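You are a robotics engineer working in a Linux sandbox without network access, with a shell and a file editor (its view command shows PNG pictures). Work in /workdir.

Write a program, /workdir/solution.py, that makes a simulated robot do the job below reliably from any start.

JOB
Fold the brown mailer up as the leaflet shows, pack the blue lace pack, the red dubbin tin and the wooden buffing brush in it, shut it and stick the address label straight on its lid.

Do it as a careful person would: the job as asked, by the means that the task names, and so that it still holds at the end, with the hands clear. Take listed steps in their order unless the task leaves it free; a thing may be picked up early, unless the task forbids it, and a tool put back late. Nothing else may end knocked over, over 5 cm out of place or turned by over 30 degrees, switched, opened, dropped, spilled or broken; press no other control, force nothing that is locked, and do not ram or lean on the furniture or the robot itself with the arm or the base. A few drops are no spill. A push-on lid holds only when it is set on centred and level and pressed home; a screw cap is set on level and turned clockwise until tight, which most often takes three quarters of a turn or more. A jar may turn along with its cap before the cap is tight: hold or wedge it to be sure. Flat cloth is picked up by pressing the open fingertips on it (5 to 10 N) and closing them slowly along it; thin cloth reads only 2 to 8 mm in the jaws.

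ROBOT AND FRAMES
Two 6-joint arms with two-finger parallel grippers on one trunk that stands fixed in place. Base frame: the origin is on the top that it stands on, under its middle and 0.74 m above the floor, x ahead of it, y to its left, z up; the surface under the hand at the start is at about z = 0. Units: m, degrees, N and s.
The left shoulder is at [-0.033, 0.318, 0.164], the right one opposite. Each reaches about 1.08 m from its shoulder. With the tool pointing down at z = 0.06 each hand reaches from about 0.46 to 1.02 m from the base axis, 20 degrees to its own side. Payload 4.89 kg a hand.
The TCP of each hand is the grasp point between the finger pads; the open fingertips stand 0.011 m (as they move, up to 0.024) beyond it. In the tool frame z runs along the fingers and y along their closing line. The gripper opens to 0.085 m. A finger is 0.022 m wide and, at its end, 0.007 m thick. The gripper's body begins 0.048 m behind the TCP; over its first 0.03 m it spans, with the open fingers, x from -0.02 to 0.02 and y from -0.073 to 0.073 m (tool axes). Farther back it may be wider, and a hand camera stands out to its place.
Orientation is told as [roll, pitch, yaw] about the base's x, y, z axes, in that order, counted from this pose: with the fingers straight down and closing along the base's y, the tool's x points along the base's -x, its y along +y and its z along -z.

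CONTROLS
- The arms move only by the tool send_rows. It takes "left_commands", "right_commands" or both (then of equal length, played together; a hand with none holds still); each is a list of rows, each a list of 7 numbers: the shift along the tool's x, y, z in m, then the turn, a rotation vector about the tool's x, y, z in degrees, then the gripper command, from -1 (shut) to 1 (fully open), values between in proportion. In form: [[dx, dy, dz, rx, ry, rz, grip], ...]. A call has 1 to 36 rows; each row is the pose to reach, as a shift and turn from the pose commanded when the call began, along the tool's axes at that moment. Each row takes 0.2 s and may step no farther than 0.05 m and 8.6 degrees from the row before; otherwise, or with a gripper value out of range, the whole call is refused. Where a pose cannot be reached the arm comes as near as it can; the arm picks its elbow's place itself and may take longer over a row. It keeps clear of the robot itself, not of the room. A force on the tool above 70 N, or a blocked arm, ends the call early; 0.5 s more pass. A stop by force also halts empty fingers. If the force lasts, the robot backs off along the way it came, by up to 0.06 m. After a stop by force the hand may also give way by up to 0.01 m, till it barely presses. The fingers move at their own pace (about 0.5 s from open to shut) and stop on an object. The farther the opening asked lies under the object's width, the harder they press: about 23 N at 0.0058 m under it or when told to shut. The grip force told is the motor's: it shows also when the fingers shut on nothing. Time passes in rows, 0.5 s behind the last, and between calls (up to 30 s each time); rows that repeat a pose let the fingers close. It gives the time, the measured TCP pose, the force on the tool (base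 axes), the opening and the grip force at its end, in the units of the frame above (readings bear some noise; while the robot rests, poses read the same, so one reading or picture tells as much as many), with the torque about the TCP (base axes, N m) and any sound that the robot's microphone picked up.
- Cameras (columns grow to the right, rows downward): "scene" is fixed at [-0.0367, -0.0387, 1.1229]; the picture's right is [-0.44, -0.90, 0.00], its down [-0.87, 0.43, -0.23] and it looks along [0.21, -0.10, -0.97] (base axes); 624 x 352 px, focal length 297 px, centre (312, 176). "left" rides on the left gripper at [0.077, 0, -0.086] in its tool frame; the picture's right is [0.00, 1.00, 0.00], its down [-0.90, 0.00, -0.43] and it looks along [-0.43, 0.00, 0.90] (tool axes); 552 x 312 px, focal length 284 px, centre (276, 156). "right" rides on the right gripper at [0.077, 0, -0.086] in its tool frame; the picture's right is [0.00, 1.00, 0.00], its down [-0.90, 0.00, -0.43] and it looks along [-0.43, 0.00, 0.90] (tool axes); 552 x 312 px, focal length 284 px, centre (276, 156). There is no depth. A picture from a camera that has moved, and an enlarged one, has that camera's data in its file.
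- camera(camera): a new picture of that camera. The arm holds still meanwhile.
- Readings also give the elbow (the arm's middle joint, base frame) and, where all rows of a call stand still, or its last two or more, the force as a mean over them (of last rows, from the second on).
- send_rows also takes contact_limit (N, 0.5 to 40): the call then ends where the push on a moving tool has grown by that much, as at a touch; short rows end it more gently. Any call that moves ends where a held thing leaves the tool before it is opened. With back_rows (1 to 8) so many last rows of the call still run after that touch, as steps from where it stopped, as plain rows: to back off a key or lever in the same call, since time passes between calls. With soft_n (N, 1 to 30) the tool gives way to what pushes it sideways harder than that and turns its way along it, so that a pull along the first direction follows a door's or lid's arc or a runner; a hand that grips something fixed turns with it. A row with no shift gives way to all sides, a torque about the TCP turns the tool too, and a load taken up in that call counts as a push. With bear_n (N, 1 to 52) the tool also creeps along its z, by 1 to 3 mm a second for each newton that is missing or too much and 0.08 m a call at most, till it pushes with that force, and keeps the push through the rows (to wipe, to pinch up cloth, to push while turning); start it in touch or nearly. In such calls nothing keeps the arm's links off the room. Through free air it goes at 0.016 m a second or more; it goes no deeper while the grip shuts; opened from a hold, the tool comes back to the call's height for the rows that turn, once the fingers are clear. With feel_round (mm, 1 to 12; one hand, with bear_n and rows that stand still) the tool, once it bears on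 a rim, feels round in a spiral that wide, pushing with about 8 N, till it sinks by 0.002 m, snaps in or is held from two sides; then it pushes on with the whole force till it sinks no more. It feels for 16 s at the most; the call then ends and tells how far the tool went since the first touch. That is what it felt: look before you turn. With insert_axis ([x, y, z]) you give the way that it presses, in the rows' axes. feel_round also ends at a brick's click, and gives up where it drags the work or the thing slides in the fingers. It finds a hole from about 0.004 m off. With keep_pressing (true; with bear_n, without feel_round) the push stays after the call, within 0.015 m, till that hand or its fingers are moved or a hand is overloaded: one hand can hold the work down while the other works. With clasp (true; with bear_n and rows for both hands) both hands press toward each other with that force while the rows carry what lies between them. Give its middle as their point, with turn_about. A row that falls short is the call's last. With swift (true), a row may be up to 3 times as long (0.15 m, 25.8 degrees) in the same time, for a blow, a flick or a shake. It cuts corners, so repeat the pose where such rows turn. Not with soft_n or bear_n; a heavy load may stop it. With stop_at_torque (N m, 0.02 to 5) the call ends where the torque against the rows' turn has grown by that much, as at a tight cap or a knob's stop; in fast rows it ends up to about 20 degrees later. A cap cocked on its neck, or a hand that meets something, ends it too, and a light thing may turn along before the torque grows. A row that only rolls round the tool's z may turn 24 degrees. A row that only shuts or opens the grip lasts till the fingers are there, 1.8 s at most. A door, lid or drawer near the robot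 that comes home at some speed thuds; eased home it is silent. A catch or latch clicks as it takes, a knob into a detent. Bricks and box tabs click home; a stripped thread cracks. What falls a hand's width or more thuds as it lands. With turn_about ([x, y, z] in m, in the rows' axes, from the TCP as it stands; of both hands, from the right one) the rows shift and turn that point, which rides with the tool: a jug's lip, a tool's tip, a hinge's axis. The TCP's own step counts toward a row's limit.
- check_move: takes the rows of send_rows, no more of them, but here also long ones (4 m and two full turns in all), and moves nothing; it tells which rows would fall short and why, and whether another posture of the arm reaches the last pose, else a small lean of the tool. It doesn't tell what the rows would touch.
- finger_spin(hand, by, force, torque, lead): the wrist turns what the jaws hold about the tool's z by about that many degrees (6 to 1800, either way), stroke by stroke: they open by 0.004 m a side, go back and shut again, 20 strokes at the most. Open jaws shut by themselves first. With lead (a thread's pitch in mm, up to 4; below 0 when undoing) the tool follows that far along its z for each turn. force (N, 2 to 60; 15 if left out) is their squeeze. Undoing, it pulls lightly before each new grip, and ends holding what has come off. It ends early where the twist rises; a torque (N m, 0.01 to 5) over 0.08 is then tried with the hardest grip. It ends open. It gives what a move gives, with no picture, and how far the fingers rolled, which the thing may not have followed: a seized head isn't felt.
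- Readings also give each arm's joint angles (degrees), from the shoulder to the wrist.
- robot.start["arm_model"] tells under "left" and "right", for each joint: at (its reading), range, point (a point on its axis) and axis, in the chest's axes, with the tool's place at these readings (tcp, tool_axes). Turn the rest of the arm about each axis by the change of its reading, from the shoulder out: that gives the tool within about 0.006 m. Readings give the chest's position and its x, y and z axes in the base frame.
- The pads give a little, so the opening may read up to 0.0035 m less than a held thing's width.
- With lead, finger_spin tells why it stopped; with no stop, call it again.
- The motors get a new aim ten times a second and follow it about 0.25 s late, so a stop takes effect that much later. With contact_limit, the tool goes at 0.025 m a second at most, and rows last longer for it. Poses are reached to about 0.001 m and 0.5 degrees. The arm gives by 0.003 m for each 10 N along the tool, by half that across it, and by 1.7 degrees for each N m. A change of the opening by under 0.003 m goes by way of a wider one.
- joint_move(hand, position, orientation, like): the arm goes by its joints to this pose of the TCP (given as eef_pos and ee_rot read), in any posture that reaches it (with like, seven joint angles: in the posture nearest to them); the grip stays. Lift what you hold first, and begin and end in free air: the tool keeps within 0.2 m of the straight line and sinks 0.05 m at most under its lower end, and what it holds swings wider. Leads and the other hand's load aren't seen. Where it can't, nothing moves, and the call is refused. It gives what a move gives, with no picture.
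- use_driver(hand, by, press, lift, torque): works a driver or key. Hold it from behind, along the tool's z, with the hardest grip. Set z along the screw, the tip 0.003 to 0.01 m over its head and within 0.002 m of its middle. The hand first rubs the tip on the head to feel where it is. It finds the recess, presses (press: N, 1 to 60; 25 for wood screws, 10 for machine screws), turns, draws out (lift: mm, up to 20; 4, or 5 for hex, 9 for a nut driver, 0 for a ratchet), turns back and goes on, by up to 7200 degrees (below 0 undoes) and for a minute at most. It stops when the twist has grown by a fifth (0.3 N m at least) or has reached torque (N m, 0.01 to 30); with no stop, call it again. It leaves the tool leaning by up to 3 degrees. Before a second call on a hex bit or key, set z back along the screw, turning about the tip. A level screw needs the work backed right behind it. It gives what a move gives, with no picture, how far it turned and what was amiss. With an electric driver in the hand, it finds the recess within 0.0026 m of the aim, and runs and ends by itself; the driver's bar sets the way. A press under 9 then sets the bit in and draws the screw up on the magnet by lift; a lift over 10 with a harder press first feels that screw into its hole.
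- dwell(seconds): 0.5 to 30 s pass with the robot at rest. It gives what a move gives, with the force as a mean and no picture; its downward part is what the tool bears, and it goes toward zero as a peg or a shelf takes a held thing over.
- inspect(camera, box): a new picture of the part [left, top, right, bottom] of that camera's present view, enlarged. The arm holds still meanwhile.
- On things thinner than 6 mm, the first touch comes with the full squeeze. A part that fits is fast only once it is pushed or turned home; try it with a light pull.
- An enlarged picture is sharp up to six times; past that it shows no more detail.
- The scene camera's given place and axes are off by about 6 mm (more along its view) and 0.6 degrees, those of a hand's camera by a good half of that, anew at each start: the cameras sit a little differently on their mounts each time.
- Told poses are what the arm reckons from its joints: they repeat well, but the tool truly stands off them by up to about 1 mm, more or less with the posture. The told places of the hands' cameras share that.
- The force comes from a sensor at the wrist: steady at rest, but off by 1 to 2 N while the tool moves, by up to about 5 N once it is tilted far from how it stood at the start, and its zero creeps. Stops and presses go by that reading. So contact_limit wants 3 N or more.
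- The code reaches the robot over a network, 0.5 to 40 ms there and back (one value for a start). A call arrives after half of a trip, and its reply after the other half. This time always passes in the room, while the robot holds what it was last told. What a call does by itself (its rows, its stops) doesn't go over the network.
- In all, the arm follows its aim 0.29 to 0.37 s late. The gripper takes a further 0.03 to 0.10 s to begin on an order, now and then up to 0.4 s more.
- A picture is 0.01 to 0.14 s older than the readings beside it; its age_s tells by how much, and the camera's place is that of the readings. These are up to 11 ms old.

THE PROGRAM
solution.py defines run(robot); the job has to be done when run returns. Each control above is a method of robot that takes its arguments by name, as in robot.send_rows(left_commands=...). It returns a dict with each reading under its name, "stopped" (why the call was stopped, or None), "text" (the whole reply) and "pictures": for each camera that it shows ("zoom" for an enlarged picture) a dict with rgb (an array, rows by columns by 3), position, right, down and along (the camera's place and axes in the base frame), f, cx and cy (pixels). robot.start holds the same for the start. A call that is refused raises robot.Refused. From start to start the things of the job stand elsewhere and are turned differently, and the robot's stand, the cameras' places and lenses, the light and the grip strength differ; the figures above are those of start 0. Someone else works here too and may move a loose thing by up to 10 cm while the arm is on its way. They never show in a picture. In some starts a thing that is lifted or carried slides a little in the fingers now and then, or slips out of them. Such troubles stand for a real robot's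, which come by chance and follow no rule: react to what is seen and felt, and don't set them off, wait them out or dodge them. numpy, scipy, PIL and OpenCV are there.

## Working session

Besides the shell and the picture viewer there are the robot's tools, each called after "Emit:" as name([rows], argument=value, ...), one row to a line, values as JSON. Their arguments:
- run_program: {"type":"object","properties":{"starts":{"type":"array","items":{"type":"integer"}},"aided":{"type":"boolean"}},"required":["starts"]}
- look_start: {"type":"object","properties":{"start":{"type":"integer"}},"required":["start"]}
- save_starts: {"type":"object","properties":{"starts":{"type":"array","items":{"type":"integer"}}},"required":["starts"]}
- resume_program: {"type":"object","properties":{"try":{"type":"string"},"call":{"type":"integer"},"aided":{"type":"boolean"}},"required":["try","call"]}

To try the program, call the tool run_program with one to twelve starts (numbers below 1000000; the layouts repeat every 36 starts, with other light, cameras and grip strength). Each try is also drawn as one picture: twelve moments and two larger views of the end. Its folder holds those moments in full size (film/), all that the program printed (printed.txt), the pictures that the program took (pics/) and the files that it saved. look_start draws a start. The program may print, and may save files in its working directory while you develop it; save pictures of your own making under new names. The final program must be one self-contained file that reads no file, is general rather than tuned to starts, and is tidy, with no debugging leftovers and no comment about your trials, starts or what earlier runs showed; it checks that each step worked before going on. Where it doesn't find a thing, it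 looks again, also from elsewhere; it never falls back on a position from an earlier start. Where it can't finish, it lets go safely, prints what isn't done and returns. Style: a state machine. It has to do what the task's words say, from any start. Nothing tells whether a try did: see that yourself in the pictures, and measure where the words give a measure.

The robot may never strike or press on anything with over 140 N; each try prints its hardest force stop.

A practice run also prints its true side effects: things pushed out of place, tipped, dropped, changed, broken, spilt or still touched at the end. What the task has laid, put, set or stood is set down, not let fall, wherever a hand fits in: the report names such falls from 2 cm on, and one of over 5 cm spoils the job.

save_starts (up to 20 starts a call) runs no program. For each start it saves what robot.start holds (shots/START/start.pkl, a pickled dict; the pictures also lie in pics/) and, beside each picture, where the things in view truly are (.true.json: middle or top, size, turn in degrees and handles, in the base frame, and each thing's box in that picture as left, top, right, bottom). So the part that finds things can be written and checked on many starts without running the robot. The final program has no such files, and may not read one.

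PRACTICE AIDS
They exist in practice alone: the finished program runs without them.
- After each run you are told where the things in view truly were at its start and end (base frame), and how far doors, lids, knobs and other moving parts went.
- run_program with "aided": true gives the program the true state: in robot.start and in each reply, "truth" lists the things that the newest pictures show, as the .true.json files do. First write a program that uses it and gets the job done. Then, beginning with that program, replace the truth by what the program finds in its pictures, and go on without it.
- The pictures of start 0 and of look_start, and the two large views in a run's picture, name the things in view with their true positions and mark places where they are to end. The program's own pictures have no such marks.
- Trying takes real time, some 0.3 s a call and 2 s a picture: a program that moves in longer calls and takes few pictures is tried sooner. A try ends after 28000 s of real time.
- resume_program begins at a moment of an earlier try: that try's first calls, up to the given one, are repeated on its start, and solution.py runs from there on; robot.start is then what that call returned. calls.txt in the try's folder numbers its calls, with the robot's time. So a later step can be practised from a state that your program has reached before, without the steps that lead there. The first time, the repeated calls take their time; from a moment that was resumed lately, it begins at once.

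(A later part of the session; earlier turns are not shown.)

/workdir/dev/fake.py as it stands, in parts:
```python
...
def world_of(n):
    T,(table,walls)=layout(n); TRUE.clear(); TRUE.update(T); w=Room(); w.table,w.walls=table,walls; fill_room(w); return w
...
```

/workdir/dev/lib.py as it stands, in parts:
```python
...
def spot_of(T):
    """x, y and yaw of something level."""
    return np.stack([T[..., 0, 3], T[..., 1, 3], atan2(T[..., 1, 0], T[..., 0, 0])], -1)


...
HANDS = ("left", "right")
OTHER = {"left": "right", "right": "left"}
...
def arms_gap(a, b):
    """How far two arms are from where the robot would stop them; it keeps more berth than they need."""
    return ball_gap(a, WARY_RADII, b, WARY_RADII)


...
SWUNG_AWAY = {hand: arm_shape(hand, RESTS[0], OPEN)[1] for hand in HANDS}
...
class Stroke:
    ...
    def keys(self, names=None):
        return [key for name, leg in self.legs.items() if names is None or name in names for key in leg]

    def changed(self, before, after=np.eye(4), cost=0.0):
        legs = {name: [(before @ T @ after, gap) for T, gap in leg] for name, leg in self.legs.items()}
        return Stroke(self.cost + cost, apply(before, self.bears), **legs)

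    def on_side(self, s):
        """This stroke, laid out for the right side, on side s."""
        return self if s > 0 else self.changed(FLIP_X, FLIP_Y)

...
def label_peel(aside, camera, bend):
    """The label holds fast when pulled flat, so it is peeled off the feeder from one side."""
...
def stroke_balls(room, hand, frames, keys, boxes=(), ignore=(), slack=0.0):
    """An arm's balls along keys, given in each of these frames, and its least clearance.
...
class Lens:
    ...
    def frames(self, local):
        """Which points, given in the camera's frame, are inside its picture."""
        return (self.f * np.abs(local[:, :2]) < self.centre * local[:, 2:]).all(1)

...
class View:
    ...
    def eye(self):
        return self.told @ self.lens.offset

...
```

View /workdir/pics/m.png

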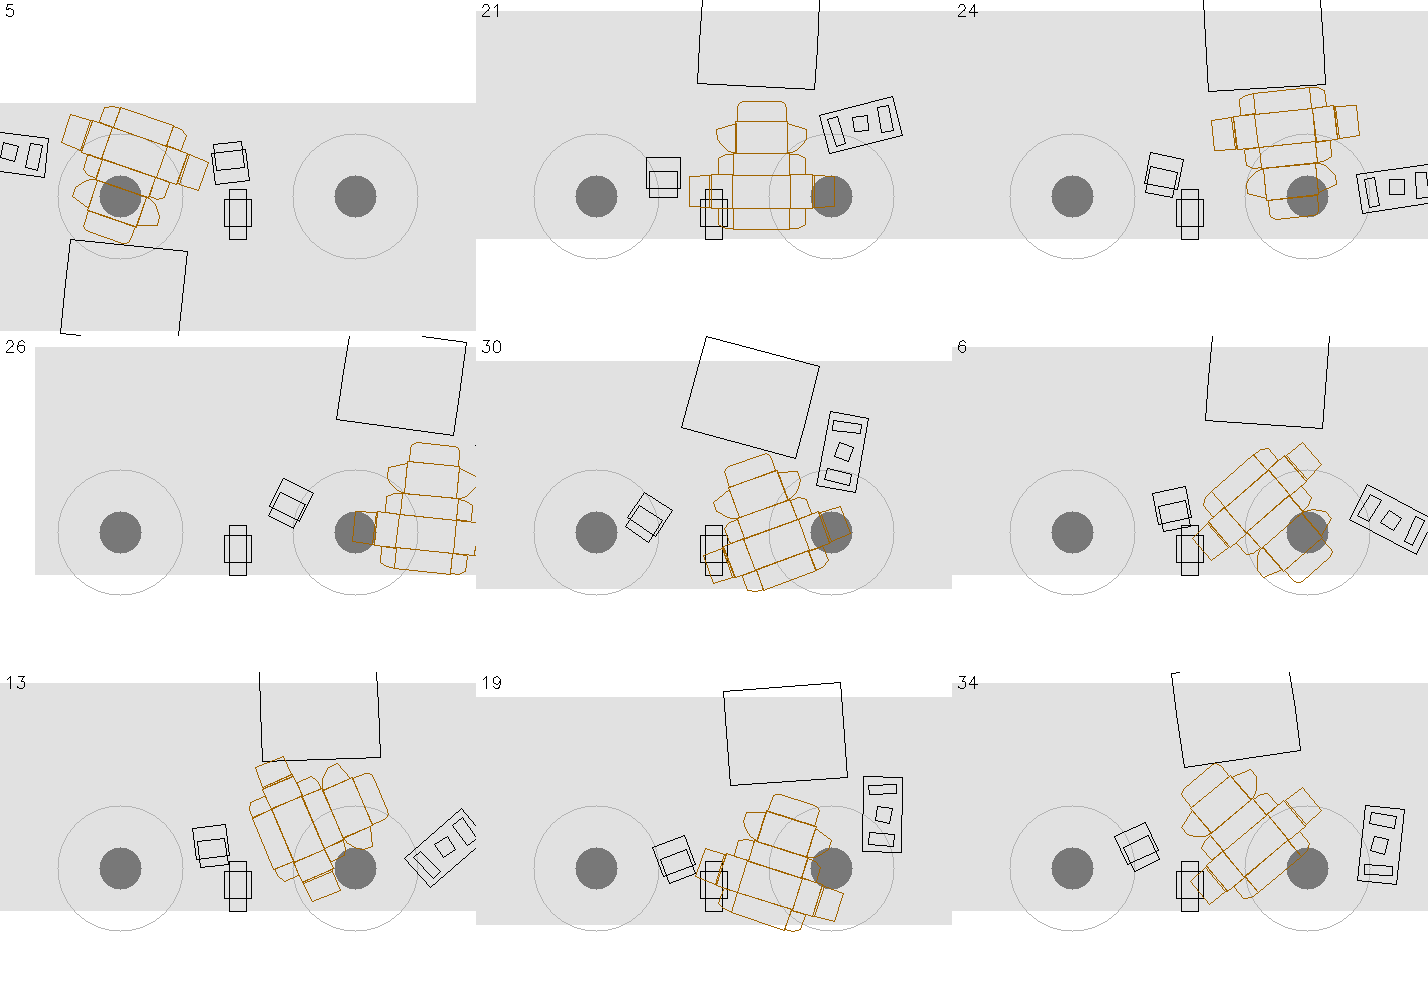

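```bash
cd /workdir/dev; cat > lab.py <<'EOF'
from lib import *
import fake,sys
A=(-50,-25,0,30,60,90)
for n in map(int,sys.argv[1:]):
    room=fake.world_of(n); out=[]
    for hand,s in itertools.product(HANDS,(1,-1)):
        for aside,camera,bend in itertools.product(A,(90,-90),(12,35,55)):
            peel=label_peel(aside,camera,bend).on_side(s).changed(room.frames['label'])
            balls,c=stroke_balls(room,hand,np.eye(4)[None],peel.keys(),ignore=('label','feeder')); c=min(c[0],arms_gap(balls,SWUNG_AWAY[OTHER[hand]]).min())
            if c>0: out.append((int(c),'%s%+d a%d c%d b%d'%(hand[0],s,aside,camera,bend)))
    print(n,spot_of(room.frames['label']).round(),len(out),sorted(out)[::-1][:5])
EOF
python lab.py 6 13 19 34 0 4 10 18 21 23 24 27 28 30 26
```

```text
6 [116.  55. -78.] 3 [(11, 'l-1 a30 c90 b55'), (8, 'r-1 a60 c90 b55'), (8, 'r-1 a60 c-90 b55')]
13 [114.  91. -83.] 5 [(12, 'r+1 a-50 c90 b55'), (12, 'r+1 a-50 c-90 b55'), (7, 'r+1 a-50 c90 b35'), (7, 'r+1 a-50 c-90 b35'), (0, 'l-1 a0 c90 b12')]
19 [ 65. 129. -69.] 7 [(29, 'l-1 a30 c90 b55'), (27, 'l-1 a30 c-90 b55'), (23, 'l+1 a-25 c-90 b55'), (10, 'l-1 a30 c90 b35'), (10, 'l-1 a30 c-90 b35')]
34 [112. 174. -65.] 8 [(9, 'l-1 a30 c90 b35'), (9, 'l-1 a30 c-90 b35'), (5, 'r+1 a-50 c90 b55'), (5, 'r+1 a-50 c-90 b55'), (4, 'l+1 a90 c90 b35')]
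0 [ 124.  176. -111.] 10 [(26, 'l-1 a-25 c90 b35'), (26, 'l-1 a-25 c-90 b35'), (26, 'l+1 a30 c-90 b35'), (23, 'r+1 a0 c90 b55'), (23, 'r+1 a0 c-90 b55')]
4 [  53.  153. -108.] 12 [(34, 'l-1 a-25 c90 b35'), (28, 'l-1 a-25 c-90 b35'), (27, 'l-1 a-25 c90 b55'), (25, 'l+1 a0 c90 b35'), (24, 'l-1 a0 c90 b35')]
10 [ 97. 149. -82.] 9 [(28, 'l-1 a0 c90 b35'), (16, 'l-1 a0 c-90 b35'), (12, 'l-1 a0 c90 b12'), (12, 'l-1 a0 c-90 b12'), (11, 'r-1 a30 c-90 b55')]
18 [ 35. 141. -74.] 11 [(28, 'l-1 a30 c90 b55'), (28, 'l-1 a30 c-90 b55'), (20, 'l+1 a-25 c-90 b55'), (14, 'l-1 a0 c90 b35'), (11, 'l-1 a30 c90 b35')]
21 [102. 181. -90.] 12 [(25, 'r+1 a-25 c90 b55'), (25, 'r+1 a-25 c-90 b55'), (25, 'l-1 a0 c90 b35'), (25, 'l-1 a0 c-90 b35'), (25, 'l+1 a0 c-90 b35')]
23 [ 133.  188. -122.] 12 [(41, 'r+1 a0 c90 b55'), (28, 'r+1 a0 c-90 b55'), (20, 'l+1 a30 c-90 b55'), (19, 'l-1 a-50 c90 b35'), (19, 'l-1 a-50 c-90 b35')]
24 [ 109.  101. -101.] 11 [(43, 'r-1 a30 c-90 b55'), (22, 'r+1 a-25 c-90 b55'), (20, 'r-1 a30 c90 b55'), (20, 'l-1 a0 c90 b55'), (19, 'r+1 a-25 c90 b55')]
27 [ 75. 103. -86.] 6 [(11, 'l-1 a0 c90 b35'), (7, 'r-1 a30 c90 b55'), (7, 'r-1 a30 c-90 b55'), (7, 'l-1 a0 c90 b12'), (6, 'r+1 a-50 c90 b55')]
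28 [106. 160. -76.] 9 [(28, 'l-1 a0 c90 b35'), (20, 'l-1 a0 c90 b12'), (16, 'l-1 a0 c-90 b35'), (14, 'l-1 a0 c-90 b12'), (9, 'r+1 a-25 c90 b55')]
30 [  90.  250. -124.] 15 [(28, 'l+1 a30 c90 b35'), (17, 'l+1 a30 c-90 b55'), (16, 'l+1 a30 c-90 b35'), (13, 'l+1 a30 c90 b12'), (13, 'l+1 a30 c-90 b12')]
26 [ 139. -175. -117.] 18 [(33, 'r-1 a90 c90 b35'), (28, 'r-1 a90 c90 b55'), (28, 'r-1 a90 c-90 b55'), (27, 'r-1 a90 c90 b12'), (18, 'r-1 a90 c-90 b35')]
```

```bash
cd /workdir; ls; wc -l src/*.py; nproc
```

```text
dev
pics
runs
shots
solution.py
src
start0
   235 src/a_geom.py
   119 src/b_mailer.py
   409 src/c_strokes.py
   499 src/d_plan.py
   211 src/e_rig.py
   366 src/f_sight.py
   283 src/g_eyes.py
   355 src/h_job.py
  2477 total
2
```

```bash
cd /workdir; cat src/h_job.py
```

```text
# --------------------------------------------------------------------------
# The job, as a state machine
# --------------------------------------------------------------------------

TRIES = 6  # setbacks in a row after which the job is given up
SPRING = {"lid": 10, "outer wall": 12, "ear": 40, "wall": 25, "wing": 25}  # by how much a crease may stay open
TASKS = {"left inner wall": "fold up the left side", "right inner wall": "fold up the right side",
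         **{name: f"pack the {name}" for name in GOODS},
         "lid": "shut the mailer", "label": "stick the label on", "smoothing": "press the label down"}


class Job:
    """Each state is a method that returns the next one:

    survey -> plan -> (drag -> plan) -> one of the steps -> verify -> plan ... -> finish

    A Trouble in any of them leads to recover, which frees the hands and goes back to survey,
    verify or plan, or on to finish where it has come too often."""

    def __init__(self, robot):
        self.robot, self.room = robot, Room()
        self.rig = Rig(robot, self.room)
        self.eyes = Eyes(self.rig, self.room)
        self.itinerary, self.way, self.haul = [], None, None
        self.surveyed, self.hauls_made, self.setbacks, self.label_spot = False, 0, 0, None
        self.steps = {"front wall": self.front_wall, "lift lid": self.lift_lid, "back wall": self.back_wall,
                      "side": self.side, "pack": self.pick, "wing": self.wing, "shut": self.shut,
                      "label": self.peel, "smooth": self.smooth}

    def run(self):
        state = self.survey
        while state:
            try:
                state = state()
            except (Trouble, self.robot.Refused) as trouble:
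                print(f"{state.__name__}: {trouble}")
                self.setbacks += TRIES if isinstance(trouble, Lost) else 1
                self.room.tight += 4 * isinstance(trouble, Cramped)
                state = self.recover if self.setbacks < 3 * TRIES else self.finish

    # ---- Parts that the states share

    def placed(self, keys):
        return [(self.room.mailer @ T, gap) for T, gap in keys]

    def play(self, hand, keys, speed=80.0, **options):
        return self.rig.move({hand: self.placed(keys)}, speed, **options)

    def arrive(self, strokes, alone=False):
        self.rig.travel({hand: self.placed(stroke.keys()) for hand, stroke in strokes.items()}, alone)

    def take_hold(self, hand, stroke, force=25.0):
        self.play(hand, stroke.legs["come"])
        if "on" in stroke.legs:
            self.rig.press(hand, self.placed(stroke.legs["on"])[0], force)
        if "shut" in stroke.legs:
            self.rig.fingers(hand, 0)

    def let_go(self, hand, stroke):
        if "shut" in stroke.legs:
            self.rig.fingers(hand, stroke.legs["leave"][0][1])
        self.play(hand, stroke.legs["leave"], 150)

    def begin(self, job="hold", force=25.0):
        """Both hands come to the mailer and the helper takes hold. Returns the working hand and its legs."""
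        way = self.way
        self.arrive({way.helper: way.helps[job], way.hand: way.work})
        self.eyes.check_mailer()
        self.take_hold(way.helper, way.helps[job], force)
        self.eyes.check_mailer(**{"front wall": 90} if "shut" in way.helps[job].legs else {})
        self.rig.rehearse(way.hand, self.placed(way.work.keys(way.step.helps[job][1])))
        way.begun = True
        return way.hand, way.legs

    def deliver(self):
        """Takes what the hand holds to the mailer, also where that has been moved meanwhile."""
        way, room = self.way, self.room
        for _ in range(3):
            self.arrive({way.hand: way.work})
            before = spot_of(room.mailer)
            self.eyes.find_mailer()
            if spot_distance(spot_of(room.mailer), before) < 12:
                return
            refit = rate_step(room, [way.step.only(way.work)], room.mailer[None], 0)[1][0]
            if refit is None:
                break
            way.helps = refit.helps
        raise Moved("the mailer has moved")

    def end(self, job="hold"):
        self.let_go(self.way.helper, self.way.helps[job])
        return self.verify

    # ---- The states

    def survey(self):
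        self.eyes.survey()
        self.surveyed = True
        return self.plan

    def plan(self):
        room = self.room
        stage = next((steps for steps in (folding_steps, packing_steps, closing_steps) if steps(room, room.folds)), None)
        if stage is None:
            return self.finish
        expected = spot_of(room.mailer)
        self.eyes.find_mailer()
        if not self.itinerary or spot_distance(spot_of(room.mailer), expected) > 25:
            found = plan_ahead(room, stage, room.folds, 300) or plan_ahead(room, stage, room.folds, np.inf)
            self.itinerary = found[1] if found else [(None, None)]
        result, aim = self.itinerary[0]
        steps = [step for step in stage(room, room.folds) if result in (None, step.result)]
        self.haul, self.way = plan_step(room, steps, 900 if self.hauls_made else 400, aim)
        if self.haul:
            return self.drag
        self.hauls_made = 0
        return self.steps[self.way.step.name]

    def drag(self):
        rig, (hand, stroke, frames) = self.rig, self.haul
        self.hauls_made += 1
        if self.hauls_made > 16:
            raise Trouble("the mailer does not come to where there is room")
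        over, gap = stroke.keys()[0]
        rig.travel({hand: [(frame @ over, gap) for frame in frames]})
        self.eyes.check_mailer()
        if "push" in stroke.legs:
            self.play(hand, stroke.legs["come"])
            on, held = self.placed(stroke.legs["on"])[0], stroke.legs["push"][0][0]
            level = 0.0 if self.room.folds else rig.feel(hand, on) + 1
            poses = [shifted(T, level * Z) for T in (on[0], *(frames @ held))]
        elif stroke.only_presses():
            self.take_hold(hand, stroke, 16)
            places = apply(frames, stroke.bears[0])
            poses = shifted(rig.aim[hand], (places[1:] - places[0]) / CREEP)
        else:
            self.take_hold(hand, stroke)
            poses = frames[1:] @ inv(self.room.mailer) @ rig.aim[hand]
        rig.move({hand: [(T, 0.0 if "shut" in stroke.legs else gap) for T in poses]}, 85)
        self.room.mailer, self.haul = frames[-1], None
        self.let_go(hand, stroke)
        return self.plan

    def front_wall(self):
        rig, (hand, legs) = self.rig, self.begin(force=30)
        self.play(hand, legs["come"])
        level = rig.feel(hand, self.placed(legs["on"])[0]) * Z
        for name, speed in (("aside", 70), ("lift", 12), ("fold", 50), ("leave", 100)):
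            rig.move({hand: [(shifted(T, level), gap) for T, gap in self.placed(legs[name])]}, speed)
            if name == "fold":
                rig.dwell(4)
        return self.end()

    def lift_lid(self):
        (hand, legs), helper, helps = self.begin("tip"), self.way.helper, self.way.helps
        self.play(helper, helps["tip"].legs["tip"], 30)
        self.play(hand, legs["come"] + legs["rest"])
        self.play(helper, helps["tip"].legs["shut"], 30)
        self.let_go(helper, helps["tip"])
        self.arrive({helper: helps["floor"]}, alone=True)
        self.take_hold(helper, helps["floor"])
        self.play(hand, legs["lift"], 125)
        self.rig.dwell(2)
        self.play(hand, legs["leave"], 150)
        return self.end("floor")

    def back_wall(self):
        hand, legs = self.begin()
        self.play(hand, legs["come"] + legs["fold"], 120)
        self.rig.dwell(4)
        self.play(hand, legs["leave"], 150)
        return self.end()

    def side(self):
        (hand, legs), helper, hold = self.begin(), self.way.helper, self.way.helps["hold"]
        self.play(hand, legs["come"] + legs.get("ears", []), 125)
        if "roll" not in legs:
            self.play(hand, legs["leave"], 150)
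            return self.end()
        self.play(hand, legs["stand"] + legs["beside"], 130)
        self.play(helper, hold.legs["tip"], 30)
        self.play(hand, legs["under"], 125)
        self.play(helper, hold.legs["shut"], 30)
        self.play(hand, legs["lift"], 125)
        self.play(hand, legs["roll"], 40, settle=2)
        self.play(hand, legs["sink"], 40)
        self.latch(hand, legs["leave"])
        return self.end()

    def latch(self, hand, leave):
        """The fingers bring the tabs over their slots, and the palm presses them home."""
        rig = self.rig
        rig.heard = ""
        astride = self.placed(leave)[0][0]
        for gap in (8.0, 7.0, 6.0):
            rig.fingers(hand, gap)
            rig.nudge(hand, -22 * Z, 20, settle=6)
            rig.move({hand: [(rig.at(hand), gap)]})
            rig.fingers(hand, 14)
            rig.move({hand: [(astride, 14)]})
            if "click" in rig.heard:
                break
        rig.fingers(hand, 35)
        self.play(hand, leave, 150)
        if "click" not in rig.heard:
            raise Trouble("the tabs did not click")

    def pick(self):
        rig, room, way = self.rig, self.room, self.way
        hand, (name,) = way.hand, way.step.result
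        fetch, (width, length, height) = way.work.fetch.changed(inv(room.frames[name])), GOODS[name]
        for _ in range(2):
            rig.travel({hand: fetch.changed(room.frames[name]).keys() + self.placed(way.work.keys())})
            if self.eyes.find_thing(name, 2.5) > 20:
                raise Moved(f"the {name} has moved")
        way.taken = fetch.changed(room.frames[name]).legs
        rig.move({hand: way.taken["come"]}, 80)
        way.begun = True
        rig.fingers(hand, 0)
        if not 12 < rig.opening(hand) < width + 8:
            raise Trouble(f"the fingers did not shut on the {name}")
        middles = [(0, y, height / 2) for y in np.linspace(-1, 1, 3) * (length - width) / 2]
        rig.loads[hand] = apply(inv(goods_grip(name)), middles), 28
        del room.blocks[name]
        rig.move({hand: way.taken["leave"]}, 80)
        return self.stow

    def stow(self):
        rig, way = self.rig, self.way
        hand, legs, (name,) = way.hand, way.legs, way.step.result
        self.deliver()
        if rig.opening(hand) < 12:
            raise Trouble(f"the {name} has slipped out")
        self.play(hand, legs["come"], 70)
        self.play(hand, legs["down"], 25, contact_limit=8)
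        del rig.loads[hand]
        self.room.frames[name] = self.room.mailer @ pose((*PACKED_AT[name], CARD))
        rig.fingers(hand, legs["leave"][0][1])
        self.play(hand, legs["leave"][1:], 80)
        return self.verify

    def wing(self):
        hand, legs = self.begin()
        self.play(hand, legs["fold"], 70)
        self.rig.dwell(4)
        self.play(hand, legs["leave"], 100)
        return self.end()

    def shut(self):
        rig, (hand, legs) = self.rig, self.begin()
        self.play(hand, legs["take"], 120)
        rig.fingers(hand, 0)
        self.play(hand, legs["crease"], 40)
        rig.dwell(2)
        self.play(hand, legs["ease"], 60)
        rig.fingers(hand, 30)
        for name, speed in (("over", 120), ("guide", 45), ("close", 40)):
            self.play(hand, legs[name], speed)
        rig.dwell(4)
        self.play(hand, legs["leave"], 100)
        return self.end()

    def peel(self):
        rig, room, way = self.rig, self.room, self.way
        hand, fetch = way.hand, way.work.fetch.changed(inv(room.frames["label"]))
        self.eyes.look_at(apply(room.frames["feeder"], FIGURES["feeder"].marks), 220, [hand])
        if self.eyes.find_thing("feeder", 1.8) > 12:
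            raise Moved("the feeder has moved")
        peel = fetch.changed(room.frames["label"])
        rig.travel({hand: peel.keys() + self.placed(way.work.keys())})
        self.eyes.check_feeder(hand)
        rig.rehearse(hand, peel.keys())
        rig.move({hand: peel.legs["come"]}, 60)
        rig.fingers(hand, 0)
        rig.move({hand: peel.legs["peel"]}, 30)
        rig.move({hand: peel.legs["leave"]}, 80)
        way.begun, way.taken = True, peel.legs
        rig.loads[hand] = apply(inv(fetch.legs["come"][-1][0]), dots((-25, 25), (-22, 22), -10)), 38
        return self.stick

    def stick(self):
        way = self.way
        self.deliver()
        del self.rig.loads[way.hand]
        self.play(way.hand, way.legs["come"] + way.legs["lay"], 45, settle=2)
        if self.rig.try_travel({way.helper: self.placed(way.helps["hold"].keys())}, alone=True):
            self.take_hold(way.helper, way.helps["hold"], 15)
        self.play(way.hand, way.legs["free"], 15)
        self.play(way.hand, way.legs["leave"], 25)
        self.rig.back_off(way.helper, 0)
        return self.verify

    def smooth(self):
        rig, hand, legs = self.rig, self.way.hand, self.way.legs
        self.arrive({hand: self.way.work})
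        self.eyes.check_mailer()
        for T, gap in self.placed(legs["dabs"]):
            rig.move({hand: [(shifted(T, 14 * Z), gap)]}, 60, settle=2)
            rig.press(hand, (T, gap), 12)
            rig.move({hand: [(shifted(T, 14 * Z), gap)]})
        self.play(hand, legs["leave"])
        return self.verify

    def verify(self):
        room, step, self.way = self.room, self.way.step, None
        if step.name == "pack":
            worked = self.eyes.sees_packed(*step.result)
        elif step.name in ("label", "smooth"):
            self.label_spot = self.eyes.find_stuck_label()
            worked = self.label_spot is not None
        else:
            self.eyes.measure_folds(step.result)
            worked = all(room.angles[name] > angle - spring for name, angle in step.result.items()
                         for kind, spring in SPRING.items() if name.endswith(kind))
        if not worked:
            raise Trouble(f"the step '{step.name}' did not work")
        room.folds.update(step.result)
        for name in step.result:
            room.blocks.pop(name, None)
        self.itinerary, self.setbacks, room.tight = self.itinerary[1:], 0, TIGHT
        return self.plan

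    def recover(self):
        way, self.itinerary, self.hauls_made = self.way, [], 0
        if self.rig.loads:
            self.put_back(way)
        for hand in (way.hand, way.helper) if way else HANDS:
            self.rig.back_off(hand, 16)
        if self.setbacks >= TRIES:
            return self.finish
        return self.verify if way and way.begun else self.plan if self.surveyed else self.survey

    def put_back(self, way):
        """What the hand still holds is set down where it was taken, or else straight below."""
        rig, hand, (name,) = self.rig, way.hand, way.step.result
        holds = name == "label" or rig.opening(hand) > 12
        if holds:
            rig.try_travel({hand: way.taken["leave"]})
        del rig.loads[hand]
        if name in GOODS:
            self.room.put(name, spot_of(rig.aim[hand] @ inv(goods_grip(name))))
        if holds:
            rig.nudge(hand, (way.taken["come"][-1][0][2, 3] - rig.aim[hand][2, 3]) * Z, contact_limit=6)

    def finish(self):
        undone = [task for flag, task in TASKS.items() if flag not in self.room.folds]
        if self.label_spot and abs(self.label_spot[2]) > 5:
            undone.append(f"set the label straight (it is {abs(self.label_spot[2]):.0f} degrees off)")
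        print("Not done: " + "; ".join(undone) if undone else "The parcel is packed, shut and labelled.")


def run(robot):
    Job(robot).run()
```

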